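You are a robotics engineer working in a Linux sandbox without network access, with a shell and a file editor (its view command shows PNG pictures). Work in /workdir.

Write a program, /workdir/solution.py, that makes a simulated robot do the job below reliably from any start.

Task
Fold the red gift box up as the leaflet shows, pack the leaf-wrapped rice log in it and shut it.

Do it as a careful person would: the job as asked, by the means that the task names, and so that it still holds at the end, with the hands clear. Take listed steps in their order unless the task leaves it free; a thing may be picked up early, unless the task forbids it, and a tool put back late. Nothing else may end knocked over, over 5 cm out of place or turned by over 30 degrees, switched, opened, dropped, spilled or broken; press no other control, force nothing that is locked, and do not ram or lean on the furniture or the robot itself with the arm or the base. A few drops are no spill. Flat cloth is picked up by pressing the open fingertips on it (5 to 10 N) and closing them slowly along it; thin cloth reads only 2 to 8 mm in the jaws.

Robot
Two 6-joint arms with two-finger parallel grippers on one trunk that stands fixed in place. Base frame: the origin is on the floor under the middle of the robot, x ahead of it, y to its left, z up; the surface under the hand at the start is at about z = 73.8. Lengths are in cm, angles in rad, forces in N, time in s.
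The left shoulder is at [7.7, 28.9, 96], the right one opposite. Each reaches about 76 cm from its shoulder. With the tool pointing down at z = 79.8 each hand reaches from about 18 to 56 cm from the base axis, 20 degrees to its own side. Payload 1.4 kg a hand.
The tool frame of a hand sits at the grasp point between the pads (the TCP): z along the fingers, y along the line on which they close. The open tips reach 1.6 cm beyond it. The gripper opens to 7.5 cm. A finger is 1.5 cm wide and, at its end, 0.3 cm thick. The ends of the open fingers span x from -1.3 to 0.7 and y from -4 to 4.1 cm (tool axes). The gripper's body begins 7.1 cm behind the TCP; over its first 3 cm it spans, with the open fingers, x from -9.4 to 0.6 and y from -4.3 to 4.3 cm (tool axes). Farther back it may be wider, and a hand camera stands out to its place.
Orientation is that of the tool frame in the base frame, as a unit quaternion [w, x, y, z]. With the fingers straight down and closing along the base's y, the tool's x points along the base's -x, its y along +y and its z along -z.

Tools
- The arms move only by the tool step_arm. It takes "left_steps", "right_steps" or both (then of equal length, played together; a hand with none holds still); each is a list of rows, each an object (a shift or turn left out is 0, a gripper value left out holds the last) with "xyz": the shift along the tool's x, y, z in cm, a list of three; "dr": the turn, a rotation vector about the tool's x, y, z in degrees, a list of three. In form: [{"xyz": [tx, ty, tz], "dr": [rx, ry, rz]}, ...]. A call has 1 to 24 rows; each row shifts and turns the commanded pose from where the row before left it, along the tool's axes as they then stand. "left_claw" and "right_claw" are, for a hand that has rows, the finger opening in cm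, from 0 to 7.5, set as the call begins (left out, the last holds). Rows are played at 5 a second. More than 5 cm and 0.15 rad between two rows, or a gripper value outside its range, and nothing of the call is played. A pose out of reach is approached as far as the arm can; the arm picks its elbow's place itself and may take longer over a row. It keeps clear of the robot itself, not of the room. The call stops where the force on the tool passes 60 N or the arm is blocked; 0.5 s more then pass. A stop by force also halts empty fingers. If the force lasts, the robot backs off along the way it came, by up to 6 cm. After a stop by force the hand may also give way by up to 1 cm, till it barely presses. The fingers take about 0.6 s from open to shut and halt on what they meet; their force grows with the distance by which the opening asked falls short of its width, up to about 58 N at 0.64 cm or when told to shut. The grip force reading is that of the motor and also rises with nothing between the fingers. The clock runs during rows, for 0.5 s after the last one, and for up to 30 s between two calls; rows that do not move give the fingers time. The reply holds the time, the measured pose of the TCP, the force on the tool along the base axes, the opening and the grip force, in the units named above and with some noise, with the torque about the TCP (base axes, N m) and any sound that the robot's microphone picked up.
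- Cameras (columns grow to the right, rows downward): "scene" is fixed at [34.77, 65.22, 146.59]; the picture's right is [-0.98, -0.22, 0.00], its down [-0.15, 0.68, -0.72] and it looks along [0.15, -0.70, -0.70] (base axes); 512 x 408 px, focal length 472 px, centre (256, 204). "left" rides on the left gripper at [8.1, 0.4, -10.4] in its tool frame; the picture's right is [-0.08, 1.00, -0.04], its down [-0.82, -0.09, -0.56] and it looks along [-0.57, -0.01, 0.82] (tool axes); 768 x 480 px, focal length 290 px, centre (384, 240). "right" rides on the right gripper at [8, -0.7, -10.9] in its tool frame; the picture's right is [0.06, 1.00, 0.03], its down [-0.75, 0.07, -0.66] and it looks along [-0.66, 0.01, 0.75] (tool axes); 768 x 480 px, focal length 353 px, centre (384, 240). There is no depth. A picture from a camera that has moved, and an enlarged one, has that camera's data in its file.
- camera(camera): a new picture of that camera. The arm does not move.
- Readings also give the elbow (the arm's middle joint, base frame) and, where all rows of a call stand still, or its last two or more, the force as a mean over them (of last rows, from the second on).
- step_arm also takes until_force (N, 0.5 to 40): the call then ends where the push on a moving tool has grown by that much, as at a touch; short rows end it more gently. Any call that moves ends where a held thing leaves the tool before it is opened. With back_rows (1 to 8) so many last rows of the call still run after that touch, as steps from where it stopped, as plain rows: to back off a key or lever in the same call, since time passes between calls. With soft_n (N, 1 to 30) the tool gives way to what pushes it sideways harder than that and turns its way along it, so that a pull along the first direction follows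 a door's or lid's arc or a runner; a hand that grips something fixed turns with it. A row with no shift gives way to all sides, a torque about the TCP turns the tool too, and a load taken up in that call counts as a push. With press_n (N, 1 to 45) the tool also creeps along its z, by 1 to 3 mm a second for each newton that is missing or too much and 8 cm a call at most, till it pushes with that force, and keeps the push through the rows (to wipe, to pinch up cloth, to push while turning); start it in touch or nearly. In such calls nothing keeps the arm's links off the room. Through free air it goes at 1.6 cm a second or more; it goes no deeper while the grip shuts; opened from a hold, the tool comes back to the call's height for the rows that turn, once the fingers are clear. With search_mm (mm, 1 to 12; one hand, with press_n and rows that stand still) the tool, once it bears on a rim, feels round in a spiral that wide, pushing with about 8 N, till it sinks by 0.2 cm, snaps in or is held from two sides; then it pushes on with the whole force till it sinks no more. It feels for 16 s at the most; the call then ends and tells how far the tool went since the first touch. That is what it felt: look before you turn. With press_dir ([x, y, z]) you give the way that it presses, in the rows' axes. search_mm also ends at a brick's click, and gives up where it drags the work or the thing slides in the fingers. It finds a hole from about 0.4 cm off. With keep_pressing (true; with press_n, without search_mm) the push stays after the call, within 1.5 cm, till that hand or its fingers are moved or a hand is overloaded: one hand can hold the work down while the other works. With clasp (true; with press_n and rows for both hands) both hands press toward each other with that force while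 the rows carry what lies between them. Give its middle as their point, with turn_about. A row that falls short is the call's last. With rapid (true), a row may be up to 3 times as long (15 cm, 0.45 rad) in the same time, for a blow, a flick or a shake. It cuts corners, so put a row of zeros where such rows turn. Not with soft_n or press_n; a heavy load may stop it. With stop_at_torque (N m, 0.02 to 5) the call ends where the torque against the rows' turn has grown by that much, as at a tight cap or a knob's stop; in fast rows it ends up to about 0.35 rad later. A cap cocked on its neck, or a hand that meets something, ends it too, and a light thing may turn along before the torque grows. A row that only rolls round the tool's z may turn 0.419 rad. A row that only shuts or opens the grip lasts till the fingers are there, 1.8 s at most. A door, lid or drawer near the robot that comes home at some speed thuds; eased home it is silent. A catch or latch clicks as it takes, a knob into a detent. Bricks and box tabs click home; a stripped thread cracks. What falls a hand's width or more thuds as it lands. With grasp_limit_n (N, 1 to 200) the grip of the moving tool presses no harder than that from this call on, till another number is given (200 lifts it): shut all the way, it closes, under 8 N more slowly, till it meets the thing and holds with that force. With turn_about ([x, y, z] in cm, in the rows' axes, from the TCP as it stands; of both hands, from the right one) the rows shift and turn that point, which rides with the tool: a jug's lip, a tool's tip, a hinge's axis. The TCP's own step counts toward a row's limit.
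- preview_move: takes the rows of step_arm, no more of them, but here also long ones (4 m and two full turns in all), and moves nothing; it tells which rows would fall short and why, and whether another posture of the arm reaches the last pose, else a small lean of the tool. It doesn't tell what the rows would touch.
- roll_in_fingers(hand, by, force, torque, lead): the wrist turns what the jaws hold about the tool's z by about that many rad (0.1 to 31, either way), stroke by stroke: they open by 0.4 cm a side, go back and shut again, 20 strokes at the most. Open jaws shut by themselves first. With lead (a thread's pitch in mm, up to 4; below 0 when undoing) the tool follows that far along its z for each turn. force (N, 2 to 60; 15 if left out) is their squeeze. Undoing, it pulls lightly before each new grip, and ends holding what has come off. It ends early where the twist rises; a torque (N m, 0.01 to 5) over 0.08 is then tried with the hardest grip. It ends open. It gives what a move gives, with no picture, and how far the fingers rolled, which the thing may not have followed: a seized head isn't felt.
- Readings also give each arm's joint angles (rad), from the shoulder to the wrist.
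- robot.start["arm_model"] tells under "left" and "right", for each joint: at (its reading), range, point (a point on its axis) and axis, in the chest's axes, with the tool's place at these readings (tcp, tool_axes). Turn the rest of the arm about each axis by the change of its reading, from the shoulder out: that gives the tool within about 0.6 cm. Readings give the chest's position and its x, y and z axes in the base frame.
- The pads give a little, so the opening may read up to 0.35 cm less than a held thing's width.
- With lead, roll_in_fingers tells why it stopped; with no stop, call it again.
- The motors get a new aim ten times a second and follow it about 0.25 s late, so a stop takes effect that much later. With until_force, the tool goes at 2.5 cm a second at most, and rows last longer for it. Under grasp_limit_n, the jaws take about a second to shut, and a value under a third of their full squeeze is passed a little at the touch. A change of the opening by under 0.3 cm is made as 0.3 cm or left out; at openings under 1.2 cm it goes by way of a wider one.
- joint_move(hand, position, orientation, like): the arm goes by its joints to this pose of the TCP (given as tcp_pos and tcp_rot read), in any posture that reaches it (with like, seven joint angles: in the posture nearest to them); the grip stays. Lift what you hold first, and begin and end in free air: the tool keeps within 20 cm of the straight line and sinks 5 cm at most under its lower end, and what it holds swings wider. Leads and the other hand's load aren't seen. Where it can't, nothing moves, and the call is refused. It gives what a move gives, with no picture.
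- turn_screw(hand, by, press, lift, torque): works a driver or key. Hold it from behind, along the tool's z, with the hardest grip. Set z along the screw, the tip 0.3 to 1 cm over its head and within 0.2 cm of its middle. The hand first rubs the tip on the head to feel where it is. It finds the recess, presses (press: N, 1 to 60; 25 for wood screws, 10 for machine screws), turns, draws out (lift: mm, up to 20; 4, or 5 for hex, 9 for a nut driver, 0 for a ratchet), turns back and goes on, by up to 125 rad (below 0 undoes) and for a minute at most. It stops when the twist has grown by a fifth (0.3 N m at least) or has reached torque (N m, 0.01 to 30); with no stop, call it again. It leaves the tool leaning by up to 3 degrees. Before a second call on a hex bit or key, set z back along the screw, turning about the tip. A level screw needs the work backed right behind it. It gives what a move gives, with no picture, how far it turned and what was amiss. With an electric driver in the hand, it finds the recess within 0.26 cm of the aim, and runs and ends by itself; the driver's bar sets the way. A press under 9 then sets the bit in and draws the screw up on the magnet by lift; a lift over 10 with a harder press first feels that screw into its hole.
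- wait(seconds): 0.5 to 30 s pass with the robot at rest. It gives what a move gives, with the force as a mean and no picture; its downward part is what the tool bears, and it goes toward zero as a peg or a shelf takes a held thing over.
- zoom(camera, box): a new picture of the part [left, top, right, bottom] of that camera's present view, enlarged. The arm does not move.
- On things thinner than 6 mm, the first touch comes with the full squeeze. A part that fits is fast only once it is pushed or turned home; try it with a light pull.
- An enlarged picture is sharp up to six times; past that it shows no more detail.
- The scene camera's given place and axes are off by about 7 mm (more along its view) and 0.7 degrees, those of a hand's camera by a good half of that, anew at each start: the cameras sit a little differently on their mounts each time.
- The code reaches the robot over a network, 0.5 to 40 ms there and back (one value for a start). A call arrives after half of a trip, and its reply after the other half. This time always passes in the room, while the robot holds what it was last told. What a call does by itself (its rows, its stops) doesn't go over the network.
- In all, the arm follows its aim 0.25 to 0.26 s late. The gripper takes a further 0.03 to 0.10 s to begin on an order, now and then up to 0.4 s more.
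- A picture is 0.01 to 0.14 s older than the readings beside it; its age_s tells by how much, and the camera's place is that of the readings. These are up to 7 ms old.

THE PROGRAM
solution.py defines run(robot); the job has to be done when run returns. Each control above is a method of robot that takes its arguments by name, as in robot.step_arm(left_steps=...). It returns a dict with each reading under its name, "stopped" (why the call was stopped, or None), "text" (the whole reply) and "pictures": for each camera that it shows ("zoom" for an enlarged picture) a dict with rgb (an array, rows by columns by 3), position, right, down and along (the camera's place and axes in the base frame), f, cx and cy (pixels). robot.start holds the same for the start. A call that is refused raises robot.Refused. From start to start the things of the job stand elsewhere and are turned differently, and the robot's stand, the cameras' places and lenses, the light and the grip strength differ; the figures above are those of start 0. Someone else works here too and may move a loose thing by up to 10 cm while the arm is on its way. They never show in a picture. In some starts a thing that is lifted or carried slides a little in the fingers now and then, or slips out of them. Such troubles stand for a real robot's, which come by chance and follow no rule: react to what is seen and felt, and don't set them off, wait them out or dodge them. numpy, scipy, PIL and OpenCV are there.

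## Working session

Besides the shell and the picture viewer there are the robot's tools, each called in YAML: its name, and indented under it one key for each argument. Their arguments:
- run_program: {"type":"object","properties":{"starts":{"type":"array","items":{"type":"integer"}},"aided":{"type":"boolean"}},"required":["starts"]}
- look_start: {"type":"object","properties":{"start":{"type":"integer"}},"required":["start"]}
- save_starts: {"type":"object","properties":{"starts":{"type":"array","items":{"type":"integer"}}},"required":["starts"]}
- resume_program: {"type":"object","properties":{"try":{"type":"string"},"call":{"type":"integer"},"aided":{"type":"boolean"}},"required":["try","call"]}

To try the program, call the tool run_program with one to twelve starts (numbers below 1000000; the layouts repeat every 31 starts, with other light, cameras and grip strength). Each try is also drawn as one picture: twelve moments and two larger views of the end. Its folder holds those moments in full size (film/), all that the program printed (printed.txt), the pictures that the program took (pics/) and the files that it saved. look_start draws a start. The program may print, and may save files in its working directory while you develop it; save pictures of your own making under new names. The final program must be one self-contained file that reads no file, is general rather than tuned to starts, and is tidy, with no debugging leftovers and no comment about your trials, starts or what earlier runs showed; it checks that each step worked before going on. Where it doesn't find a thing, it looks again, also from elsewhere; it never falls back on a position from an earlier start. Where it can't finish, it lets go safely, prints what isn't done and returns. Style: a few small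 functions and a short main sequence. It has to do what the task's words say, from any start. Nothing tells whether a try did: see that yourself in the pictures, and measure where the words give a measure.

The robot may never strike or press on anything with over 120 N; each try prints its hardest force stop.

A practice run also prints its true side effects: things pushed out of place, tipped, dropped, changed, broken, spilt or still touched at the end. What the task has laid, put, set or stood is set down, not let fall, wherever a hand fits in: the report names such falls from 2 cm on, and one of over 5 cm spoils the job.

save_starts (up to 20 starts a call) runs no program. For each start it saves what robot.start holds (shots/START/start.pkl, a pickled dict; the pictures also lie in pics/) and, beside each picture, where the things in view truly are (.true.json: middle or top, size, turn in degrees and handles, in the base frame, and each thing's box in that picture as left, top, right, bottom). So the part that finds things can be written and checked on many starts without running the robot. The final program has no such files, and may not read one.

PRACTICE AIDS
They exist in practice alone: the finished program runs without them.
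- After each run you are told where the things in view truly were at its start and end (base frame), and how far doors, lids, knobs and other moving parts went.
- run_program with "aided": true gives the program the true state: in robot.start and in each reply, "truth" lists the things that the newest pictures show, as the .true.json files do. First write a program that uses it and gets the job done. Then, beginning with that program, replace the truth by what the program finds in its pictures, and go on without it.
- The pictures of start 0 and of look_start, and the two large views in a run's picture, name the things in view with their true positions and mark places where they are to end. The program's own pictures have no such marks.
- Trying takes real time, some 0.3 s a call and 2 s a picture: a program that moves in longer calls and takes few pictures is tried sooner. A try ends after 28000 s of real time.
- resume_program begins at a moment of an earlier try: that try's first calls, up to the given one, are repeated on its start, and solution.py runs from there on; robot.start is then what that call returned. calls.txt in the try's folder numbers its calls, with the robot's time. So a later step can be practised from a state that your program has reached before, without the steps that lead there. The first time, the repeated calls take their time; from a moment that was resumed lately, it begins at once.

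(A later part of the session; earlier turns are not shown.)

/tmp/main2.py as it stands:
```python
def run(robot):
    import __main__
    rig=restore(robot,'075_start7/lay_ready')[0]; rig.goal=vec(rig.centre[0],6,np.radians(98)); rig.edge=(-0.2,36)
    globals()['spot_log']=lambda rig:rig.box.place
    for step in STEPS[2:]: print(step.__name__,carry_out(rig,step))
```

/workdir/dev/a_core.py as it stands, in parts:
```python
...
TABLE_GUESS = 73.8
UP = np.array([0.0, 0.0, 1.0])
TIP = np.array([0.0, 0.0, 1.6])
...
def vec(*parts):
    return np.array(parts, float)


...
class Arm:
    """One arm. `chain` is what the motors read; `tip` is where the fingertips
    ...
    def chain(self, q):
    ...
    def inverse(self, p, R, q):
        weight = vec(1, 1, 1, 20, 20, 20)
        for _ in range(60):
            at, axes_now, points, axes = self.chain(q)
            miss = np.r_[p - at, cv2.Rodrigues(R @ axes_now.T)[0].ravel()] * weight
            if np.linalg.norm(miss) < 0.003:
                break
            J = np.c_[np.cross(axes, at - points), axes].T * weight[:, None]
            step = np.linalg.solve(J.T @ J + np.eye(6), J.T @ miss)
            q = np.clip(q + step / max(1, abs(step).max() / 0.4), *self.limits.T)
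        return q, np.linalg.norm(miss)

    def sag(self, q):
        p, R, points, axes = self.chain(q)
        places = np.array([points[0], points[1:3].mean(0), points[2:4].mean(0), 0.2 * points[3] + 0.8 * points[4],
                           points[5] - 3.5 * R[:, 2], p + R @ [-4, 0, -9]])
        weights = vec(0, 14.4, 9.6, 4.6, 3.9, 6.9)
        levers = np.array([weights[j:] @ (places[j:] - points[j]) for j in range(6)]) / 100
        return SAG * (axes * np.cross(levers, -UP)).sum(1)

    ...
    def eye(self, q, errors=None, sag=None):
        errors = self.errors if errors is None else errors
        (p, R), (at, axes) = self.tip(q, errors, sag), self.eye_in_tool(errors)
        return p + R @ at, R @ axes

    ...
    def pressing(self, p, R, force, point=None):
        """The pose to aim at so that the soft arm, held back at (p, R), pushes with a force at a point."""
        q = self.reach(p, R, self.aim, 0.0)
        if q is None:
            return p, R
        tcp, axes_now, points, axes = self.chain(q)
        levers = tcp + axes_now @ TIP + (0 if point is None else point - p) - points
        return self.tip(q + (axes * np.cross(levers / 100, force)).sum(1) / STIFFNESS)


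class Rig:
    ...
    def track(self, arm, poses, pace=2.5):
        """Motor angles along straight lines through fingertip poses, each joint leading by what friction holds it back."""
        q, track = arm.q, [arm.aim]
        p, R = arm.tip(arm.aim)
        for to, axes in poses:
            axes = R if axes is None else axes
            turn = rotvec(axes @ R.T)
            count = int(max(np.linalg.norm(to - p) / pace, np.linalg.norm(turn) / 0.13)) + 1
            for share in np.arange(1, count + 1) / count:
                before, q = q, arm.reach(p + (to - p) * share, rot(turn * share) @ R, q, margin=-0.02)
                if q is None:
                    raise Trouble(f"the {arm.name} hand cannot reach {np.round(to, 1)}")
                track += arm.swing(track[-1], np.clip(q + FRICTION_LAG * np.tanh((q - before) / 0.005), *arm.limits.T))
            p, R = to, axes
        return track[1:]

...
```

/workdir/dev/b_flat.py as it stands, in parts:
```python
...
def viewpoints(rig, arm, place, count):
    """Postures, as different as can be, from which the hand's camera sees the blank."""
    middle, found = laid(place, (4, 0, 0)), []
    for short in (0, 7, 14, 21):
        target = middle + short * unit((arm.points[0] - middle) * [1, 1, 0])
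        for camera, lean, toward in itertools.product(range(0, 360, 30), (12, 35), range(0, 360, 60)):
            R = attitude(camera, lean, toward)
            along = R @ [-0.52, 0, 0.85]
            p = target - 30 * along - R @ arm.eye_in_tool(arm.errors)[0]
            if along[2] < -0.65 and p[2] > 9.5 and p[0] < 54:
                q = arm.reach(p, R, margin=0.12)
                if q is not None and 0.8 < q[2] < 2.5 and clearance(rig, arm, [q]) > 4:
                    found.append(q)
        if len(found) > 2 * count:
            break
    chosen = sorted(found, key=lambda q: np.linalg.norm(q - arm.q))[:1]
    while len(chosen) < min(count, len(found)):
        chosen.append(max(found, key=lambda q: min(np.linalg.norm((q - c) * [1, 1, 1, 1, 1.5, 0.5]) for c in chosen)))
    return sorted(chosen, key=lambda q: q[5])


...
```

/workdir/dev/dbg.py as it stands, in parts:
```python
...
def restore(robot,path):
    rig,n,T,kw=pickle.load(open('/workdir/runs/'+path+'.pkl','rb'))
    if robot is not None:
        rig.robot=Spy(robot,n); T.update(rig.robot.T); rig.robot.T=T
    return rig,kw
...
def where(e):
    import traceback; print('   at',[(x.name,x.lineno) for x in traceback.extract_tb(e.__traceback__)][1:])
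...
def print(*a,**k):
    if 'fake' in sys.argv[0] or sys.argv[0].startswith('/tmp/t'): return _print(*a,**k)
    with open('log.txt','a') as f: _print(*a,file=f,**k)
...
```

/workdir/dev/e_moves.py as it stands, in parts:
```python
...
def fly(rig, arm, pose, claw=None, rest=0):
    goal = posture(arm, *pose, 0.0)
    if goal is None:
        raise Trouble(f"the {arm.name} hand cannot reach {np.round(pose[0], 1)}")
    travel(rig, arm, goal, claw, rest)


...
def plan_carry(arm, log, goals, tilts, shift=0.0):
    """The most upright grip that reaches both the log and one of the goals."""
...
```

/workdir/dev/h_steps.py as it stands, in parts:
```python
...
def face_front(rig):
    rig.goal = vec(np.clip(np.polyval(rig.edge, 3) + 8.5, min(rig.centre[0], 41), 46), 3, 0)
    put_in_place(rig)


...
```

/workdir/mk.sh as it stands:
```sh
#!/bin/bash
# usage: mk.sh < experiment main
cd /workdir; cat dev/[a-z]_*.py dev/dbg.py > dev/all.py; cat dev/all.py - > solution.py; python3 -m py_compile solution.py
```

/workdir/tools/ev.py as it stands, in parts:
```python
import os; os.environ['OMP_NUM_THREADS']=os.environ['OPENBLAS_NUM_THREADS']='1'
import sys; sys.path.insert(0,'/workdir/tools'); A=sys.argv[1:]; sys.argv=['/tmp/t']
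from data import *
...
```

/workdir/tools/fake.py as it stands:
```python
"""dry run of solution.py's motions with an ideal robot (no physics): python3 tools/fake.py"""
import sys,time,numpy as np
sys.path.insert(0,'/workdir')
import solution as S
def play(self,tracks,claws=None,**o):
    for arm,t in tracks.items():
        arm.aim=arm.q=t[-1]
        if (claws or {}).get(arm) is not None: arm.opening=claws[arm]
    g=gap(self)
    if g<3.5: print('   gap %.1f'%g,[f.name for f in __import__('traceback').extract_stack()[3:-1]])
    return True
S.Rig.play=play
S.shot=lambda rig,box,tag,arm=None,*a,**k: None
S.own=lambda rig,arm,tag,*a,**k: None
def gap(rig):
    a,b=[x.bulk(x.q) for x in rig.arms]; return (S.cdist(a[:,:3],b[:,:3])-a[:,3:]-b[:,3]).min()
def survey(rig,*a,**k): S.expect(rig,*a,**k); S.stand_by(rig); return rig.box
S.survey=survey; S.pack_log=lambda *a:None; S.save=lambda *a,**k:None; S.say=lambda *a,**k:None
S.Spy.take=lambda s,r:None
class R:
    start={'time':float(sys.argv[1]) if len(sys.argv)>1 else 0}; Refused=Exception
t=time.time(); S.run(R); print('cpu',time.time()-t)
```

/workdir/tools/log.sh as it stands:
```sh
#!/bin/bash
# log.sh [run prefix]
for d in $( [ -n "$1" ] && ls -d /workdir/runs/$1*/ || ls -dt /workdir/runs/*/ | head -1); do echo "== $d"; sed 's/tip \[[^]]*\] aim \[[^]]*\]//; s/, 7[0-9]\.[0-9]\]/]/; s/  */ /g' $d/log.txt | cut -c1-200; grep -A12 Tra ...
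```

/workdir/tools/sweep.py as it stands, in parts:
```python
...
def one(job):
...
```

```bash
cd /workdir && cat > tools/ed.py <<'E'
def sub(f,a,b,n=1):
    f='/workdir/dev/'+f; s=open(f).read(); assert a in s,(f,a); open(f,'w').write(s.replace(a,b) if n==0 else s.replace(a,b,n))
def fn(f,name,new):
    """replace a whole top-level function or method"""
    import re
    f='/workdir/dev/'+f; s=open(f).read(); m=re.search(r'^( *)def %s\(.*\n(?:(?:\1 .*)?\n)*'%name,s+'\n',re.M); assert m,name
    old=m.group(0).rstrip('\n'); open(f,'w').write(s.replace(old,new.strip('\n')))
E
python3 - <<'E'
import sys; sys.path.insert(0,'/workdir/tools')
from ed import *
fn('a_core.py','inverse','''
    def inverse(self, p, R, q, limits=None):
        """The joint angles that come nearest to a pose of the TCP, and by how much they miss it (cm and rad)."""
        weight, (low, high) = vec(1, 1, 1, 20, 20, 20), (self.limits if limits is None else limits).T
        for count in range(60):
            at, axes_now, points, axes = self.chain(q)
            miss = np.r_[p - at, cv2.Rodrigues(R @ axes_now.T)[0].ravel()]
            if np.linalg.norm(miss * weight) < 0.003:
                break
            weight[3:] = 20 if count < 25 else 3
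            J = np.c_[np.cross(axes, at - points), axes].T * weight[:, None]
            pull = J.T @ (miss * weight)
            J *= np.where(pull > 0, q < high, q > low)
            step = np.linalg.solve(J.T @ J + np.eye(6), J.T @ (miss * weight))
            q = np.clip(q + step / max(1, abs(step).max() / 0.4), low, high)
        return q, np.linalg.norm(miss.reshape(2, 3), axis=1)
''')
fn('a_core.py','reach','''
    def reach(self, p, R, seed, margin=0.0, give=0.2):
        """Motor angles that put the fingertips at a point, turned by at most `give` from the given axes, or None."""
        limits = self.limits + [margin, -margin]
        limits[2, 0] = 0.45 + margin
        offsets = self.errors[:6] + self.sag(seed)
        q, miss = self.inverse(p + TABLE_GUESS * UP - self.errors[6:9], R, seed + offsets, limits + offsets[:, None], TIP)
        q = q - self.errors[:6]
        return np.clip(q - self.sag(q), *self.limits.T) if miss[0] < 0.2 and miss[1] < give else None
''')
sub('a_core.py','def inverse(self, p, R, q, limits=None):','def inverse(self, p, R, q, limits=None, point=0 * TIP):')
sub('a_core.py','a pose of the TCP, and by how much they miss it (cm and rad)','a pose of a point of the tool, and by how much they miss it (cm, rad)')
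sub('a_core.py','''            miss = np.r_[p - at,''','''            at = at + axes_now @ point
            miss = np.r_[p - at,''')
sub('a_core.py','self.reach(p, R, self.aim, 0.0)','self.reach(p, R, self.aim)')
sub('a_core.py',', q, margin=-0.02)',', q)')
sub('b_flat.py','arm.reach(p, R, margin=0.12)','arm.reach(p, R, arm.zero, 0.12, 0.01)')
fn('e_moves.py','posture','''
def posture(arm, p, R, margin=0.06, gives=(0.01,)):
    """Motor angles for a fingertip pose, tried from several rolls of the wrist, or None."""
    for give, roll in itertools.product(gives, (0, 1.4, -1.4)):
        q = arm.reach(p, R, vec(0.5 * arm.side, 0.6, 1.7, 0.6, 1.57, roll), margin, give)
        if q is not None:
            return q
    return None
''')
sub('e_moves.py','posture(arm, *pose, 0.0)','posture(arm, *pose, 0.0, (0.01, 0.2))')
sub('h_steps.py','min(rig.centre[0], 41), 46)','min(rig.centre[0], 41), 45)')
E
./mk.sh < /tmp/main2.py; python3 tools/fake.py | grep -v pry.*F1 | uniq -c | cut -c1-200 | grep -v True; python3 tools/sweep.py "[(47,4,104),(47,4,98)]+[(x,y,h) for x in (37,42,45,47) for y,h in ((0,0),(6,0),(3,8),(3,-8))]"
cat > /tmp/t2.py <<'E'
import sys; sys.path.insert(0,'/workdir/tools')
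from data import *
rig,_=restore(None,'080_start7/fold_ears'); rig.things={}
print(rig.left.limits.T)
t=time.time(); print(len(viewpoints(rig,rig.left,vec(45,6,1.7),7)),time.time()-t)
t=time.time(); print(plan_carry(rig.right,vec(72,-3,1.),[rig.log_spot+[0,0,k] for k in (0,.25,-.25)],(0,10,-10,20,-20)) is None,time.time()-t)
E
python3 /tmp/t2.py
```

```text
      1    gap 2.3 ['raise_back', 'bend_back_wall', 'move']
      1 cpu 1.8045084476470947
(47, 4, 104) {'pry': 5}
(47, 4, 98) {'pry': 1}
(37, 0, 0) {}
(37, 6, 0) {}
(37, 3, 8) {}
(37, 3, -8) {}
(42, 0, 0) {}
(42, 6, 0) {}
(42, 3, 8) {}
(42, 3, -8) {'fold_ear': 4}
(45, 0, 0) {'fold_tuck': 2}
(45, 6, 0) {'fold_ear': 1}
(45, 3, 8) {'fold_ear': 6}
(45, 3, -8) {'fold_ear': 8}
(47, 0, 0) {'fold_tuck': 5}
(47, 6, 0) {'fold_ear': 3}
(47, 3, 8) {'fold_ear': 8}
(47, 3, -8) {'fold_ear': 8}
[[-2.58 -1.54  0.03 -1.54  0.03 -2.06]
 [ 3.02  2.06  3.05  1.54  3.11  2.06]]
7 0.7047944068908691
True 3.0941855907440186
```

```bash
cd /workdir && cat > /tmp/t3.py <<'E'
import sys; sys.path.insert(0,'/workdir/tools'); sys.argv=['x']
import sweep as W; S=W.S; np=W.np
inv=S.Arm.inverse; L=[]
def i2(self,p,R,q,*a):
    r=inv(self,p,R,q,*a); L.append((self.name,p-[0,0,73.8],q,r)); return r
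S.Arm.inverse=i2
for pl in [(42,3,-8),(45,0,0),(45,6,0),(45,3,8),(47,4,104)]:
    for s in range(8):
        r=W.one((pl,s))
        if r: print(pl,r,L[-1]); break
E
python3 /tmp/t3.py | sed 's/array//g'
```

```text
(42, 3, -8) fold_ear ('left', ([52.09, 17.97,  4.52]), ([ 0.51,  0.63,  1.71,  0.56,  1.6 , -1.38]), (([-0.04,  1.46,  0.46,  1.42,  0.63, -0.26]), ([0.5 , 0.03])))
(45, 0, 0) fold_tuck ('left', ([51.85,  1.88, 20.58]), ([ 0.5 ,  0.6 ,  1.7 ,  0.52,  1.63, -1.36]), (([ 0.5 ,  0.99,  0.45,  1.38,  1.23, -1.03]), ([0.55, 0.01])))
(45, 6, 0) fold_ear ('left', ([54.03, 22.82,  5.51]), ([ 0.54,  0.57,  1.71,  0.59,  1.55, -1.41]), (([-0.15,  1.44,  0.46,  1.38,  0.63, -0.2 ]), ([0.56, 0.03])))
(45, 3, 8) fold_ear ('right', ([54.37, -9.55,  2.79]), ([0.09, 1.48, 0.46, 1.14, 0.62, 0.05]), (([0.11, 1.49, 0.46, 1.12, 0.62, 0.06]), ([0.48, 0.03])))
(47, 4, 104) pry ('left', ([45.37, -4.74,  2.16]), ([0.68, 1.33, 0.46, 1.27, 1.65, 0.93]), (([0.69, 1.35, 0.46, 1.25, 1.66, 0.93]), ([0.44, 0.01])))
```

```bash
cd /workdir && python3 - <<'E'
import sys; sys.path.insert(0,'/workdir/tools')
from ed import *
fn('a_core.py','inverse','''
    def inverse(self, p, R, q, limits=None, point=0 * TIP, turn_weight=20):
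        """The joint angles that come nearest to a pose of a point of the tool, and by how much they miss it (cm, rad)."""
        weight, (low, high) = np.repeat([1, turn_weight], 3), (self.limits if limits is None else limits).T
        for _ in range(40):
            at, axes_now, points, axes = self.chain(q)
            at = at + axes_now @ point
            miss = np.r_[p - at, cv2.Rodrigues(R @ axes_now.T)[0].ravel()]
            J = np.c_[np.cross(axes, at - points), axes].T * weight[:, None]
            stuck = step = np.zeros(6)
            for _ in range(2):
                free = np.linalg.solve(J.T @ J + np.diag(1 + stuck), J.T @ (miss * weight) + stuck * step)
                free /= max(1, abs(free).max() / 0.4)
                step = np.clip(free, low - q, high - q)
                stuck = 1e6 * (step != free)
            q = q + step
            if abs(step).max() < 1e-4:
                break
        return q, np.linalg.norm(miss.reshape(2, 3), axis=1)
''')
fn('a_core.py','reach','''
    def reach(self, p, R, seed, margin=0.0, give=0.2):
        """Motor angles that put the fingertips at a point, turned by at most `give` from the given axes, or None."""
        limits, offsets = self.limits + [margin, -margin], self.errors[:6] + self.sag(seed)
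        limits[2, 0], q = 0.45, seed + offsets
        for turn_weight in (20, 2) if give else (20,):
            q, miss = self.inverse(p + TABLE_GUESS * UP - self.errors[6:9], R, q, limits + offsets[:, None], TIP, turn_weight)
            if miss[0] < 0.05 + give / turn_weight and miss[1] < 0.003 + give:
                return np.clip(q - self.errors[:6] - self.sag(q - self.errors[:6]), *self.limits.T)
        return None
''')
sub('b_flat.py','0.12, 0.01)','0.12, 0)')
sub('e_moves.py','gives=(0.01,)','gives=(0,)')
sub('e_moves.py','(0.01, 0.2)','(0, 0.2)')
E
./mk.sh < /tmp/main2.py; python3 tools/fake.py | grep -v pry.*F1 | uniq -c | cut -c1-200 | grep -v True; python3 tools/sweep.py "[(47,4,104),(47,4,98)]+[(x,y,h) for x in (42,45,47) for y,h in ((0,0),(6,0),(3,8),(3,-8))]"; python3 /tmp/t2.py | tail -2;python3 /tmp/t3.py | sed 's/array//g'
```

```text
      1    gap 2.3 ['raise_back', 'bend_back_wall', 'move']
      1 cpu 1.9687139987945557
(47, 4, 104) {}
(47, 4, 98) {}
(42, 0, 0) {}
(42, 6, 0) {}
(42, 3, 8) {}
(42, 3, -8) {}
(45, 0, 0) {}
(45, 6, 0) {}
(45, 3, 8) {}
(45, 3, -8) {}
(47, 0, 0) {}
(47, 6, 0) {}
(47, 3, 8) {}
(47, 3, -8) {'fold_ear': 3}
7 0.19725275039672852
True 0.8744454383850098
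```

```bash
cd /workdir && ./mk.sh < /tmp/main.py && cat /tmp/main.py
```

```text
@guarded
def run(robot): stages(robot)
```

run_program:
  starts: [9,21,2,13]
  aided: true

```text
start 9: the program crashed; ended at 648 s after 371 calls; force stops 0; side effects: none; picture: runs/081_start9/film.png
truly, at the start (base frame, cm): red gift box middle [34.0, 15.9, 75.0], turned -149.0 degrees; leaf-wrapped rice log middle [39.8, -15.7, 77.1], turned 148.0 degrees; red gift box inside top [34.2, 15.6, 75.1], turned -149.0 degrees; filter chamber middle [34.9, -42.4, 77.5], turned -50.0 degrees; red gift box front wall middle [29.9, 22.7, 75.0], turned to -0.0 degrees (shut 90.0, open 0.0); red gift box left front ear middle [39.4, 28.3, 75.0], turned to -0.0 degrees (shut 90.0, open 0.0); red gift box left outer wall middle [44.2, 22.1, 75.0], turned to -0.0 degrees (shut 90.0, open 0.0); red gift box back wall middle [38.1, 9.1, 75.0], turned to -0.1 degrees (shut 90.0, open 0.0); glass with sweet milk middle [29.9, -57.3, 78.9], turned -107.0 degrees; red gift box left wall top middle [46.8, 23.7, 75.0], turned to -0.0 degrees (shut 90.0, open 0.0); red gift box right front ear middle [20.5, 16.8, 75.0], turned to -0.0 degrees (shut 90.0, open 0.0); red gift box right outer wall middle [23.8, 9.7, 75.0], turned to -0.0 degrees (shut 90.0, open 0.0); red gift box left back ear middle [47.5, 15.0, 75.1], turned to -0.0 degrees (shut 90.0, open 0.0); red gift box left inner wall middle [49.4, 25.3, 75.0], turned to -0.0 degrees (shut 90.0, open 0.0); red gift box right back ear middle [28.6, 3.5, 75.0], turned to -0.0 degrees (shut 90.0, open 0.0); red gift box right wall top middle [21.1, 8.1, 75.0], turned to -0.0 degrees (shut 90.0, open 0.0)
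truly, at the end (base frame, cm): red gift box middle [36.1, 2.7, 75.2], turned 13.0 degrees; leaf-wrapped rice log middle [58.6, -19.0, 77.1], turned 131.0 degrees; red gift box inside top [36.0, 3.1, 75.3], turned 13.0 degrees; red gift box tuck flap middle [31.1, 25.3, 75.8], turned to 17.1 degrees (shut 90.0, open 0.0); red gift box lid middle [32.7, 18.1, 75.1], turned to -0.6 degrees (shut 90.0, open 0.0); red gift box left lid wing middle [22.6, 15.9, 75.1], turned to 0.2 degrees (shut 90.0, open 0.0); red gift box right lid wing middle [42.8, 20.4, 75.1], turned to 0.0 degrees (shut 90.0, open 0.0); filter chamber middle [34.9, -42.4, 77.5], turned -50.0 degrees; red gift box back wall middle [34.4, 10.4, 75.1], turned to 2.5 degrees (shut 90.0, open 0.0); red gift box left front ear middle [26.6, -5.2, 78.1], turned to -13.1 degrees (shut 90.0, open 0.0); red gift box left back ear middle [23.6, 7.9, 75.1], turned to 0.6 degrees (shut 90.0, open 0.0); red gift box right back ear middle [45.2, 12.7, 75.1], turned to 0.1 degrees (shut 90.0, open 0.0); red gift box front wall middle [37.3, -2.3, 78.2], turned to 87.3 degrees (shut 90.0, open 0.0); red gift box left outer wall middle [24.5, 0.1, 75.2], turned to 0.0 degrees (shut 90.0, open 0.0); red gift box left wall top middle [21.5, -0.6, 75.2], turned to -0.0 degrees (shut 90.0, open 0.0); red gift box left inner wall middle [18.5, -1.3, 75.2], turned to -0.0 degrees (shut 90.0, open 0.0)
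truly, parts that move: red gift box front wall turns from 90 (shut) to 0 (open) degrees: -0 at the start, -0 to 150.4 on the way, 87.3 at the end; red gift box left front ear turns from 90 (shut) to 0 (open) degrees: -0 at the start, -27.9 to 0.1 on the way, -13.1 at the end; red gift box left outer wall turns from 90 (shut) to 0 (open) degrees: -0 at the start, -0 to 0.4 on the way, 0 at the end; red gift box back wall turns from 90 (shut) to 0 (open) degrees: -0.1 at the start, -1.2 to 16.5 on the way, 2.5 at the end; red gift box left wall top turns from 90 (shut) to 0 (open) degrees: -0 at the start, -0 to -0 on the way, -0 at the end; red gift box right front ear turns from 90 (shut) to 0 (open) degrees: -0 at the start, -27.9 to -0 on the way, -13.1 at the end; red gift box right outer wall turns from 90 (shut) to 0 (open) degrees: -0 at the start, -0 to 0.2 on the way, 0 at the end; red gift box left back ear turns from 90 (shut) to 0 (open) degrees: -0 at the start, -0 to 0.7 on the way, 0.6 at the end
Traceback (most recent call last):
  File "solution.py", line 1603, in run
    try: f(robot)
         ~^^^^^^^
  File "solution.py", line 1661, in run
    def run(robot): stages(robot)
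                    ~~~~~~^^^^^^^
  File "solution.py", line 1637, in stages
    if not carry_out(rig,step): print('GAVE UP'); break
           ~~~~~~~~~^^^^^^^^^^
  File "solution.py", line 1533, in carry_out
    survey(rig, NAMES[1:5])
    ~~~~~~^^^^^^^^^^^^^^^^^
  File "solution.py", line 1339, in survey
    box = expect(rig, bends, place)
  File "solution.py", line 1332, in expect
    rig.box = Box(rig.box.place if place is None else place, {**rig.box.angles, **dict(bends)})
                                                                                  ~~~~^^^^^^^
ValueError: dictionary update sequence element #0 has length 5; 2 is required

start 21: the program ran to its end; ended at 1098 s after 530 calls; force stops 0; side effects: none; picture: runs/081_start21/film.png
truly, at the start (base frame, cm): red gift box middle [48.1, 6.6, 74.0], turned -89.0 degrees; leaf-wrapped rice log middle [69.9, -12.1, 76.1], turned -17.0 degrees; red gift box inside top [48.5, 6.6, 74.1], turned -89.0 degrees; glass with sweet milk middle [46.5, -54.7, 78.2], turned -105.0 degrees; filter chamber middle [50.3, -46.7, 76.7], turned -104.0 degrees; coffee serving tray middle [53.8, -70.0, 75.0], turned -124.0 degrees; filter plate middle [68.2, -58.7, 75.0], turned -49.0 degrees; red gift box left inner wall middle [48.0, 24.7, 74.0], turned to -0.0 degrees (shut 90.0, open 0.0); red gift box left front ear middle [40.3, 17.6, 74.0], turned to -0.0 degrees (shut 90.0, open 0.0); red gift box left wall top middle [48.0, 21.7, 74.0], turned to -0.0 degrees (shut 90.0, open 0.0); filter press middle [45.2, -89.7, 75.7], turned -91.0 degrees
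truly, at the end (base frame, cm): red gift box middle [41.8, 1.7, 74.0], turned -7.0 degrees; leaf-wrapped rice log middle [62.5, -17.7, 76.1], turned -51.0 degrees; red gift box inside top [41.9, 2.1, 74.1], turned -7.0 degrees; red gift box left lid wing middle [33.5, 18.7, 74.0], turned to 0.0 degrees (shut 90.0, open 0.0); red gift box left back ear middle [31.8, 10.8, 74.0], turned to 0.0 degrees (shut 90.0, open 0.0); red gift box tuck flap middle [44.8, 24.8, 74.0], turned to -0.1 degrees (shut 90.0, open 0.0); red gift box lid middle [43.8, 17.3, 74.0], turned to 0.0 degrees (shut 90.0, open 0.0); red gift box left front ear middle [29.9, -4.7, 74.0], turned to -0.0 degrees (shut 90.0, open 0.0); red gift box left inner wall middle [23.9, 3.9, 73.9], turned to 0.0 degrees (shut 90.0, open 0.0); red gift box back wall middle [42.8, 9.6, 74.0], turned to 0.0 degrees (shut 90.0, open 0.0); red gift box left wall top middle [26.9, 3.6, 74.0], turned to 0.0 degrees (shut 90.0, open 0.0); red gift box left outer wall middle [30.0, 3.2, 74.0], turned to -0.2 degrees (shut 90.0, open 0.0); red gift box front wall middle [40.8, -6.2, 74.0], turned to -0.0 degrees (shut 90.0, open 0.0); red gift box right lid wing middle [54.1, 16.1, 74.0], turned to 0.0 degrees (shut 90.0, open 0.0); filter chamber middle [50.3, -46.7, 76.7], turned -104.0 degrees; red gift box right front ear middle [51.8, -7.4, 74.0], turned to 0.1 degrees (shut 90.0, open 0.0)
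truly, parts that move: red gift box left inner wall turns from 90 (shut) to 0 (open) degrees: -0 at the start, -0 to -0 on the way, 0 at the end; red gift box left front ear turns from 90 (shut) to 0 (open) degrees: -0 at the start, -0 to -0 on the way, -0 at the end; red gift box left wall top turns from 90 (shut) to 0 (open) degrees: -0 at the start, -0 to -0 on the way, 0 at the end; red gift box left outer wall turns from 90 (shut) to 0 (open) degrees: -0 at the start, -0.2 to -0 on the way, -0.2 at the end; red gift box front wall turns from 90 (shut) to 0 (open) degrees: -0 at the start, -0 to -0 on the way, -0 at the end; red gift box right front ear turns from 90 (shut) to 0 (open) degrees: -0 at the start, -0 to 0.1 on the way, 0.1 at the end; red gift box right inner wall turns from 90 (shut) to 0 (open) degrees: -0 at the start, -0 to -0 on the way, -0 at the end; red gift box right wall top turns from 90 (shut) to 0 (open) degrees: -0 at the start, -0 to -0 on the way, -0 at the end

start 2: the program ran to its end; ended at 990 s after 483 calls; force stops 0; side effects: none; picture: runs/081_start2/film.png
truly, at the start (base frame, cm): red gift box middle [48.2, 11.6, 73.5], turned -83.0 degrees; leaf-wrapped rice log middle [67.4, -9.9, 75.6], turned -75.0 degrees; red gift box inside top [48.6, 11.7, 73.6], turned -83.0 degrees; glass with sweet milk middle [45.0, -51.0, 77.3], turned -45.0 degrees; red gift box left front ear middle [39.1, 21.6, 73.5], turned to -0.0 degrees (shut 90.0, open 0.0); red gift box front wall middle [40.4, 10.6, 73.5], turned to -0.0 degrees (shut 90.0, open 0.0); red gift box left outer wall middle [46.7, 23.5, 73.5], turned to 0.0 degrees (shut 90.0, open 0.0); red gift box left wall top middle [46.3, 26.5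, 73.5], turned to -0.0 degrees (shut 90.0, open 0.0); red gift box left inner wall middle [46.0, 29.5, 73.5], turned to -0.0 degrees (shut 90.0, open 0.0); filter chamber middle [54.0, -43.1, 76.0], turned -113.0 degrees; red gift box left back ear middle [54.6, 23.6, 73.5], turned to -0.0 degrees (shut 90.0, open 0.0); red gift box right front ear middle [41.9, -0.3, 73.5], turned to -0.0 degrees (shut 90.0, open 0.0); red gift box back wall middle [56.1, 12.6, 73.5], turned to -0.0 degrees (shut 90.0, open 0.0); filter plate middle [61.7, -47.9, 74.4], turned -72.0 degrees; red gift box right outer wall middle [49.7, -0.2, 73.5], turned to -0.0 degrees (shut 90.0, open 0.0); coffee serving tray middle [57.4, -66.9, 74.5], turned -119.0 degrees
truly, at the end (base frame, cm): red gift box middle [45.4, -2.8, 73.5], turned -12.0 degrees; leaf-wrapped rice log middle [66.9, -20.4, 75.6], turned -46.0 degrees; red gift box inside top [45.5, -2.4, 73.6], turned -12.0 degrees; red gift box left lid wing middle [38.5, 14.9, 73.5], turned to 0.0 degrees (shut 90.0, open 0.0); red gift box left back ear middle [36.2, 7.1, 73.5], turned to 0.0 degrees (shut 90.0, open 0.0); red gift box left front ear middle [33.0, -8.1, 73.5], turned to -0.0 degrees (shut 90.0, open 0.0); red gift box tuck flap middle [50.1, 20.1, 73.5], turned to 0.0 degrees (shut 90.0, open 0.0); red gift box lid middle [48.6, 12.7, 73.5], turned to -0.0 degrees (shut 90.0, open 0.0); red gift box left inner wall middle [27.8, 0.9, 73.5], turned to -0.0 degrees (shut 90.0, open 0.0); red gift box left wall top middle [30.7, 0.3, 73.5], turned to -0.0 degrees (shut 90.0, open 0.0); red gift box front wall middle [43.8, -10.5, 73.5], turned to -0.0 degrees (shut 90.0, open 0.0); red gift box left outer wall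 middle [33.7, -0.3, 73.5], turned to -0.0 degrees (shut 90.0, open 0.0); glass with sweet milk middle [45.0, -51.0, 77.3], turned -45.0 degrees; red gift box back wall middle [47.0, 5.0, 73.5], turned to 0.0 degrees (shut 90.0, open 0.0); filter chamber middle [54.0, -43.1, 76.0], turned -113.0 degrees; red gift box right front ear middle [54.7, -12.6, 73.5], turned to 0.0 degrees (shut 90.0, open 0.0)
truly, parts that move: red gift box left front ear turns from 90 (shut) to 0 (open) degrees: -0 at the start, -0 to -0 on the way, -0 at the end; red gift box front wall turns from 90 (shut) to 0 (open) degrees: -0 at the start, -0 to -0 on the way, -0 at the end; red gift box left outer wall turns from 90 (shut) to 0 (open) degrees: 0 at the start, 0 to 0 on the way, -0 at the end; red gift box left wall top turns from 90 (shut) to 0 (open) degrees: -0 at the start, -0 to -0 on the way, -0 at the end; red gift box left inner wall turns from 90 (shut) to 0 (open) degrees: -0 at the start, -0 to -0 on the way, -0 at the end; red gift box left back ear turns from 90 (shut) to 0 (open) degrees: -0 at the start, -0 to -0 on the way, 0 at the end; red gift box right front ear turns from 90 (shut) to 0 (open) degrees: -0 at the start, -0 to -0 on the way, 0 at the end; red gift box back wall turns from 90 (shut) to 0 (open) degrees: -0 at the start, -0 to -0 on the way, 0 at the end

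start 13: the program crashed; ended at 759 s after 386 calls; force stops 0; side effects: none; picture: runs/081_start13/film.png
truly, at the start (base frame, cm): red gift box middle [49.3, 11.5, 74.8], turned -6.0 degrees; leaf-wrapped rice log middle [55.3, -7.7, 76.9], turned 57.0 degrees; red gift box inside top [49.4, 11.9, 74.9], turned -6.0 degrees; red gift box left inner wall middle [31.4, 13.4, 74.8], turned to -0.0 degrees (shut 90.0, open 0.0); red gift box left wall top middle [34.4, 13.1, 74.8], turned to -0.0 degrees (shut 90.0, open 0.0); red gift box left outer wall middle [37.5, 12.8, 74.8], turned to -0.0 degrees (shut 90.0, open 0.0); glass with sweet milk middle [46.5, -48.1, 78.6], turned -106.0 degrees; red gift box left back ear middle [39.2, 20.4, 74.8], turned to -0.0 degrees (shut 90.0, open 0.0); filter chamber middle [45.0, -33.2, 77.2], turned -102.0 degrees; red gift box left front ear middle [37.5, 4.9, 74.8], turned to -0.0 degrees (shut 90.0, open 0.0); red gift box left lid wing middle [40.7, 28.4, 74.8], turned to -0.0 degrees (shut 90.0, open 0.0); red gift box back wall middle [50.2, 19.4, 74.8], turned to -0.0 degrees (shut 90.0, open 0.0); red gift box front wall middle [48.5, 3.6, 74.8], turned to -0.0 degrees (shut 90.0, open 0.0); red gift box lid middle [51.0, 27.2, 74.8], turned to -0.0 degrees (shut 90.0, open 0.0); red gift box tuck flap middle [51.8, 34.7, 74.8], turned to 0.0 degrees (shut 90.0, open 0.0); filter plate middle [63.3, -44.1, 75.7], turned -106.0 degrees
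truly, at the end (base frame, cm): red gift box middle [36.8, -1.3, 74.8], turned -86.0 degrees; leaf-wrapped rice log middle [63.8, -20.0, 76.9], turned 131.0 degrees; red gift box inside top [37.2, -1.3, 74.9], turned -86.0 degrees; red gift box right inner wall middle [38.1, -19.1, 75.8], turned to 19.4 degrees (shut 90.0, open 0.0); red gift box left inner wall middle [35.5, 16.7, 75.3], turned to 11.5 degrees (shut 90.0, open 0.0); red gift box left front ear middle [29.7, 9.3, 77.2], turned to -8.8 degrees (shut 90.0, open 0.0); red gift box right front ear middle [33.5, -10.3, 78.1], turned to 91.2 degrees (shut 90.0, open 0.0); red gift box left wall top middle [35.7, 13.7, 74.8], turned to -1.2 degrees (shut 90.0, open 0.0); red gift box right wall top middle [37.9, -16.3, 74.8], turned to -0.0 degrees (shut 90.0, open 0.0); red gift box left lid wing middle [47.6, 9.9, 82.5], turned to 0.6 degrees (shut 90.0, open 0.0); red gift box right outer wall middle [37.6, -13.2, 74.8], turned to 0.0 degrees (shut 90.0, open 0.0); red gift box left outer wall middle [35.9, 10.6, 74.8], turned to 0.1 degrees (shut 90.0, open 0.0); red gift box right lid wing middle [49.2, -10.8, 82.5], turned to 0.1 degrees (shut 90.0, open 0.0); red gift box left back ear middle [43.4, 10.3, 76.1], turned to -1.5 degrees (shut 90.0, open 0.0); red gift box right back ear middle [45.0, -11.8, 76.1], turned to -0.9 degrees (shut 90.0, open 0.0); red gift box front wall middle [30.8, -1.7, 77.5], turned to 70.5 degrees (shut 90.0, open 0.0)
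truly, parts that move: red gift box left inner wall turns from 90 (shut) to 0 (open) degrees: -0 at the start, -0 to 38 on the way, 11.5 at the end; red gift box left wall top turns from 90 (shut) to 0 (open) degrees: -0 at the start, -3.3 to 1 on the way, -1.2 at the end; red gift box left outer wall turns from 90 (shut) to 0 (open) degrees: -0 at the start, -0.4 to 2.5 on the way, 0.1 at the end; red gift box left back ear turns from 90 (shut) to 0 (open) degrees: -0 at the start, -1.6 to 0.7 on the way, -1.5 at the end; red gift box left front ear turns from 90 (shut) to 0 (open) degrees: -0 at the start, -22 to -0 on the way, -8.8 at the end; red gift box left lid wing turns from 90 (shut) to 0 (open) degrees: -0 at the start, -0 to 0.7 on the way, 0.6 at the end; red gift box back wall turns from 90 (shut) to 0 (open) degrees: -0 at the start, -0.7 to 92.2 on the way, 29.7 at the end; red gift box front wall turns from 90 (shut) to 0 (open) degrees: -0 at the start, -0 to 147.2 on the way, 70.5 at the end
Traceback (most recent call last):
  File "solution.py", line 1603, in run
    try: f(robot)
         ~^^^^^^^
  File "solution.py", line 1661, in run
    def run(robot): stages(robot)
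                    ~~~~~~^^^^^^^
  File "solution.py", line 1637, in stages
    if not carry_out(rig,step): print('GAVE UP'); break
           ~~~~~~~~~^^^^^^^^^^
  File "solution.py", line 1533, in carry_out
    survey(rig, NAMES[1:5])
    ~~~~~~^^^^^^^^^^^^^^^^^
  File "solution.py", line 1339, in survey
    box = expect(rig, bends, place)
  File "solution.py", line 1332, in expect
    rig.box = Box(rig.box.place if place is None else place, {**rig.box.angles, **dict(bends)})
                                                                                  ~~~~^^^^^^^
ValueError: dictionary update sequence element #0 has length 5; 2 is required
```

```bash
cd /workdir; tools/log.sh 081_start9 | grep -v "lag\|array\|Trace\|File\|\^" | cut -c1-170 | head -60;  tools/log.sh 081_start13 | grep -v "lag\|array\|Trace\|File\|\^" | cut -c1-170 | head -70
```

```text
== /workdir/runs/081_start9/
#39 cal [33.14 16.1 ] -58.7 [39. 3.] [ 57.64 -19.22 0.7 ] box [34.0, 15.9] -59 t0 
SAVED set_up call 51
#62 shoved [37.79 16.36] -33.8 [ 37.9+15.7j -27. +0.j 14.3-12.5j 0.5 +0.8j] box [38.4, 16.2] -34 t0 
#70 shoved [30.75 14.44] 0.6 [29.5+14.3j 5.8 +0.j 4.8+16.3j -1. -0.j ] box [31.4, 14.3] 1 t0 
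#78 shoved [33.29 20.02] 38.7 [33.9+19.6j 40.9 +0.j 14.3-12.5j 0.5 +0.8j] box [33.9, 19.7] 39 t0 
#86 shoved [39.08 23.66] 74.8 [39.3+23.6j 75.2 +0.j -4.7-18.7j 1. +0.j ] box [39.7, 23.4] 75 t0 
#94 shoved [38.44 5.52] 80.4 [39.2+5.8j 94.1+0.j 26. +3.5j -1. -0.j ] box [39.1, 5.5] 81 t0 
#101 shoved [37.69 6.95] 90.1 [37.3 +7.1j 93.1 +0.j 14.3-12.5j 0.5 +0.8j] box [38.3, 6.9] 90 t0 
#108 shoved [37.78 8.14] 95.7 [38.2 +8.4j 97.4 +0.j -4.8-16.9j 1. +0.j ] box [38.4, 8.0] 96 t0 
#115 shoved [38.19 6.24] 97.6 [38.5+4.9j 99.3+0.j 26. +3.5j -1. -0.j ] box [38.9, 6.2] 98 t0 
off [-0.73 0.22 -0. ]
#157 survey [38.2 6.4] 98 {} box [38.9, 6.2] 98 t0 
SAVED lay_ready call 157
 pry front -2 143 |6.66 -0.75 t-1.0 F23 g11 |0.00 -0.36 t53.2 F6 g36 |0.00 1.14 t31.5 F2 g36 
#170 survey [37.7 6.6] 97 {} box [38.5, 6.5] 97 t0 F=5
 pry front 3 143 |6.85 -0.94 t-1.1 F24 g9 |0.00 -0.60 t52.6 F5 g0 |0.00 1.18 t31.3 F1 g0 
#183 survey [37. 7.9] 101 {} box [37.7, 7.6] 101 t0 F=9?
 pry front 7 143 |5.92 -0.25 t-0.7 F8 g3 |5.22 -0.07 t58.3 F12 g6 |4.66 0.98 t35.1 F5 g3 
#195 survey [37.2 7.5] 103 {} box [37.9, 7.5] 103 t0 F=37
 pry front 37 143 |0.15 1.06 t-3.0 F8 g36 |0.37 2.51 t57.8 F15 g14 |0.15 1.64 t-4.0 F2 g17 
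#208 survey [37.2 6.6] 103 {F:73>76 B:3>-4} box [38.1, 6.1] 103 t3 F=73 B=3
#214 over 166 F [ 1. -5. 9.] box [38.6, 5.9] 103 t0 F=150 eFL=-28 eFR=-28
#221 survey [37.8 6.2] 103 {} box [38.6, 5.8] 104 t2 F=88 B=2 eFL=-13 eFR=-13?
SAVED raise_front call 221
 pry tuck -1 60 |6.33 -0.85 t-1.1 F27 g6 |2.00 -0.26 t39.5 F8 g0 |0.00 1.86 t23.4 F-2 g14 
#233 survey [37.8 6.1] 103 {} box [38.6, 5.9] 103 t2 tuck=4
 pry tuck 2 60 |6.14 -0.68 t-1.1 F25 g7 |4.66 -0.22 t42.0 F9 g7 |3.18 0.68 t23.6 F0 g0 
#245 survey [37.5 6.1] 103 {tuck:17>13} box [38.3, 5.8] 103 t2 F=87 tuck=17
 !! call 249 None ["left hand out of reach, approached as far as the arm can: row 1 (row 1: the arm would meet the robot's body; short by 0.7 cm and 0.0 rad)"]
 !! call 251 None ["left hand out of reach, approached as far as the arm can: row 1 (row 1: the arm would meet the robot's body; short by 2.4 cm and 0.017 rad)"]
 !! call 253 None ["left hand out of reach, approached as far as the arm can: row 1 (row 1: the arm would meet the robot's body; short by 1.4 cm and 0.035 rad)"]
#255 up F [-1. -2. 2.] box [38.4, 6.1] 103 t0 
#259 off F [0. 1. 1.] box [38.4, 6.1] 103 t0 
#269 98 push 2.7 far 7.85 a 105 [37.54 6.12 1.79] box [37.6, 4.7] 103 t2 
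#271 110 push 2.9 far 7.85 a 108 [37.54 6.12 1.79] box [37.6, 4.7] 103 t2 
#273 122 push 0.8 far 7.85 a 141 [37.15 7.85 1.79] box [37.6, 4.7] 103 t2 
#275 134 push 0.0 far 7.85 a 140 [36.72 9.76 1.79] box [37.6, 4.7] 103 t2 
#277 148 push 0.0 far 7.85 a 148 [36.54 10.55 1.79] box [37.6, 4.7] 103 t2 
#279 148 push 0.0 far 7.85 a 150 [36.32 11.53 1.79] box [37.6, 4.7] 103 t2 
#287 survey [36.8 5. ] 103 {B:2>-1} box [37.6, 4.7] 103 t2 
 !! call 291 None ["left hand out of reach, approached as far as the arm can: row 1 (row 1: the arm would meet the robot's body; short by 0.9 cm and 0.017 rad)"]
 !! call 293 None ["left hand out of reach, approached as far as the arm can: row 1 (row 1: the arm would meet the robot's body; short by 2.6 cm and 0.017 rad)"]
 !! call 295 None ["left hand out of reach, approached as far as the arm can: row 1 (row 1: the arm would meet the robot's body; short by 1.2 cm and 0.035 rad)"]
#297 up F [ 2. 0. -1.] box [37.6, 4.7] 103 t0 
#301 off F [2. 0. 0.] box [37.6, 4.7] 103 t0 
#311 98 push 2.8 far 8.04 a 105 [36.77 4.97 1.79] box [36.9, 3.6] 103 t2 
#313 110 push 3.0 far 8.04 a 107 [36.77 4.97 1.79] box [36.9, 3.6] 103 t2 
#315 122 push 0.9 far 8.04 a 140 [36.4 6.61 1.79] box [36.9, 3.6] 103 t2 
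#317 134 push 0.3 far 8.04 a 139 [36.04 8.23 1.79] box [36.9, 3.6] 103 t2 
#319 148 push 0.3 far 8.04 a 147 [35.91 8.84 1.79] box [36.9, 3.6] 103 t2 
#321 148 push 0.0 far 8.04 a 151 [35.68 9.83 1.79] box [36.9, 3.6] 103 t2 
#329 survey [36. 3.9] 103 {} box [36.9, 3.6] 103 t2 
 !! call 333 None ["left hand out of reach, approached as far as the arm can: row 1 (row 1: the arm would meet the robot's body; short by 0.9 cm and 0.0 rad)"]
 !! call 335 None ["left hand out of reach, approached as far as the arm can: row 1 (row 1: the arm would meet the robot's body; short by 2.6 cm and 0.017 rad)"]
 !! call 337 None ["left hand out of reach, approached as far as the arm can: row 1 (row 1: the arm would meet the robot's body; short by 1.2 cm and 0.035 rad)"]
The left arm's aim stays uncertain: it found no way there; nothing moved
#338 up F [-1. 0. 0.] box [37.0, 3.8] 103 t0 B=3
#342 off F [ 1. -0. 1.] box [37.0, 3.8] 103 t0 
#352 98 push 2.8 far 8.06 a 106 [36.03 3.92 1.79] box [36.1, 2.7] 103 t2 B=2
== /workdir/runs/081_start13/
#39 cal [48.87 12.27] 83.1 [45. 3.] [ 63.64 -19.22 0.7 ] box [49.3, 11.5] 84 t0 
SAVED set_up call 51
#60 shoved [48.99 7.66] 87.7 [49.1+6.6j 89.2+0.j 26. +3.5j -1. -0.j ] box [49.6, 7.1] 89 t0 
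#67 shoved [46.88 8.84] 101.6 [ 46.9 +9.7j 106.8 +0.j 14.3-12.5j 0.5 +0.8j] box [47.4, 8.1] 102 t0 
#74 shoved [46.42 7.42] 99.7 [46.1+6.1j 97.9+0.j 19.8-9.8j -0.9+0.3j] box [47.0, 6.8] 101 t0 
#81 shoved [46.25 7.08] 98.9 [46. +6.2j 97.2 +0.j 19.1-11.6j -0.9 +0.3j] box [46.8, 6.4] 100 t0 
off [-0.6 0.77 -0.02]
#123 survey [46.2 7.2] 99 {} box [46.8, 6.4] 100 t0 
SAVED lay_ready call 123
 pry front -2 143 |6.80 -0.76 t-1.2 F22 g10 |0.00 -0.51 t52.7 F5 g7 |0.00 1.15 t31.2 F0 g6 
#136 survey [44.5 7.3] 98 {} box [45.1, 6.5] 99 t0 F=8?
 pry front 7 143 |5.06 -0.02 t-1.4 F5 g3 |5.10 -0.24 t57.8 F12 g6 |4.55 0.80 t35.1 F5 g4 
#148 survey [44.1 7.4] 99 {} box [44.6, 6.7] 100 t0 F=38?
 pry front 39 143 |1.83 0.38 t-2.4 F7 g2 |1.34 0.02 t56.3 F12 g5 |0.11 1.15 t33.6 F2 g58 
#160 survey [43.7 5.9] 101 {} box [44.2, 5.0] 102 t0 F=76?
#166 over 166 F [-0. -2. 8.] box [44.3, 5.0] 102 t0 F=147 eFL=-22 eFR=-22
#173 survey [43.7 5.7] 102 {} box [44.3, 4.9] 103 t0 F=86? eFL=-9 eFR=-9?
SAVED raise_front call 173
 pry tuck -1 60 |6.34 -0.68 t-1.3 F22 g8 |1.80 -0.13 t39.3 F3 g0 |0.00 2.15 t23.0 F-2 g0 
#185 survey [43.4 6.5] 102 {} box [43.9, 5.7] 102 t0 tuck=3
 pry tuck 2 60 |6.36 -0.79 t-1.3 F21 g8 |3.52 -0.56 t39.9 F6 g0 |1.41 1.36 t23.1 F-3 g0 
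#197 survey [43. 6.5] 102 {} box [43.5, 5.7] 102 t0 tuck=13
#205 up F [-2. 2. -6.] box [43.4, 6.0] 102 t0 B=77 lid=6 tuck=8
#208 off F [ 0. -2. 1.] box [43.3, 6.1] 102 t0 B=36 tuck=17
#218 98 push 2.9 far 8.03 a 104 [42.96 6.46 1.77] box [43.7, 2.2] 102 t0 B=70 tuck=3
#220 110 push 2.1 far 8.03 a 117 [42.96 6.46 1.77] box [44.4, 0.8] 102 t0 lid=14
#222 122 push 2.7 far 8.03 a 117 [42.93 6.63 1.77] box [44.5, 0.4] 102 t0 B=62 lid=32
#224 134 push 2.3 far 8.03 a 137 [42.87 6.93 1.77] box [44.9, -2.4] 102 t0 B=41 lid=61
#226 148 push 2.1 far 8.03 a 150 [42.96 6.5 1.77] box [45.4, -4.0] 102 t11 B=40 lid=83
#228 148 push 1.9 far 8.03 a 150 [43.01 6.22 1.77] box [45.6, -4.3] 102 t11 
#236 survey [44.3 1.6] 103 {B:40>49 lid:40>16 tuck:10>47 wL:1>9} box [44.9, 1.2] 104 t0 lid=40 tuck=10
#239 survey [44.2 2. ] 103 {lid:40>36 tuck:10>24} box [44.9, 1.2] 104 t0 
#252 98 push 2.8 far 7.88 a 111 [44.23 1.98 1.81] box [45.1, -4.4] 104 t1 F=85 B=55 lid=20 tuck=3
#254 110 push 2.6 far 7.88 a 112 [44.23 1.98 1.81] box [45.8, -4.7] 104 t0 B=47 lid=38
#256 122 push 1.0 far 7.88 a 135 [43.86 3.54 1.81] box [46.2, -5.6] 104 t1 B=41 lid=54
#258 134 push 0.9 far 7.88 a 135 [43.63 4.51 1.81] box [46.2, -4.7] 104 t2 lid=64
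#260 148 push 1.2 far 7.88 a 145 [43.7 4.19 1.81] box [47.1, -5.9] 103 t13 lid=83 oL=2
#262 148 push 1.0 far 7.88 a 150 [43.75 4.01 1.81] box [47.4, -6.4] 103 t17 lid=87
#270 survey [45.4 0.4] 106 {B:42>74 lid:40>-18 tuck:10>55 eBR?:0>-8} box [46.1, -0.3] 106 t0 B=42 lid=40 tuck=10
SAVED raise_back call 270
#280 survey [45.2 5.9] 98 {B:42>70 lid:40>-12 tuck:10>53 eBR:0>-12} box [45.7, 5.2] 99 t0 F=86?
#290 survey [40.4 3.3] 0 {lid?:41>32 tuck:10>30} box [41.1, 2.4] 1 t0 B=41? lid=41?
SAVED face_front call 290
 pry left inner 0 50 |6.78 -0.89 t-1.4 F22 g4 |5.06 -0.28 t34.5 F9 g10 |3.85 0.70 t22.8 F1 g5 
#302 survey [40.1 2. ] -0 {} box [40.7, 1.0] 1 t0 iL=11
 pry right inner -1 50 |6.71 -0.67 t-0.9 F22 g11 |5.10 -0.15 t34.6 F9 g8 |4.31 0.90 t23.0 F4 g5 
#314 survey [39.6 3.1] -1 {} box [40.3, 2.2] 0 t0 iR=11
 pry right inner 7 50 |5.30 -0.17 t-1.1 F5 g5 |5.28 -0.57 t34.1 F12 g3 |5.28 0.38 t23.1 F4 g2 
#325 survey [38.6 3.8] 2 {} box [39.2, 2.8] 2 t0 iR=20
SAVED lift_sides call 325
#331 ear [-0.98 0.5 -0.45] F [-1. -1. -2.] box [39.5, 2.9] 4 t0 B=33 eBR=-2
#336 ear [ 0.51 -0.01 -0.07] F [2. 0. 1.] box [39.5, 2.9] 4 t0 F=70 eFR=172
#343 survey [38.9 3.7] 3 {} box [39.5, 2.8] 4 t0 eFR=98
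#350 ear [-0.98 0.37 -0.62] F [-0. 0. -2.] box [39.6, 2.7] 4 t0 B=30 lid=42
#357 survey [39. 3.5] 4 {} box [39.6, 2.6] 4 t0 iR=19
#364 ear [-1.06 0.36 -0.66] F [ 1. 1. -1.] box [39.8, 2.5] 5 t0 B=29
#371 survey [39.2 3.4] 4 {} box [39.8, 2.5] 5 t0 B=30?
#377 ear [-1.01 -0.03 -0.71] F [-1. -0. -2.] box [40.0, 2.1] 4 t0 B=27 eFR=93 eBL=-2
 !! call 379 None ["left hand out of reach, approached as far as the arm can: row 4 (row 4: the arm would meet the robot's body; short by 1.1 cm and 0.017 rad)"]
Trouble in fold_ears: the left arm was stopped on its way
 at [('fold_ears', 1439), ('fold_ear', 1153), ('fly', 844), ('travel', 837)]
    try: f(robot)
    def run(robot): stages(robot)
    if not carry_out(rig,step): print('GAVE UP'); break
```

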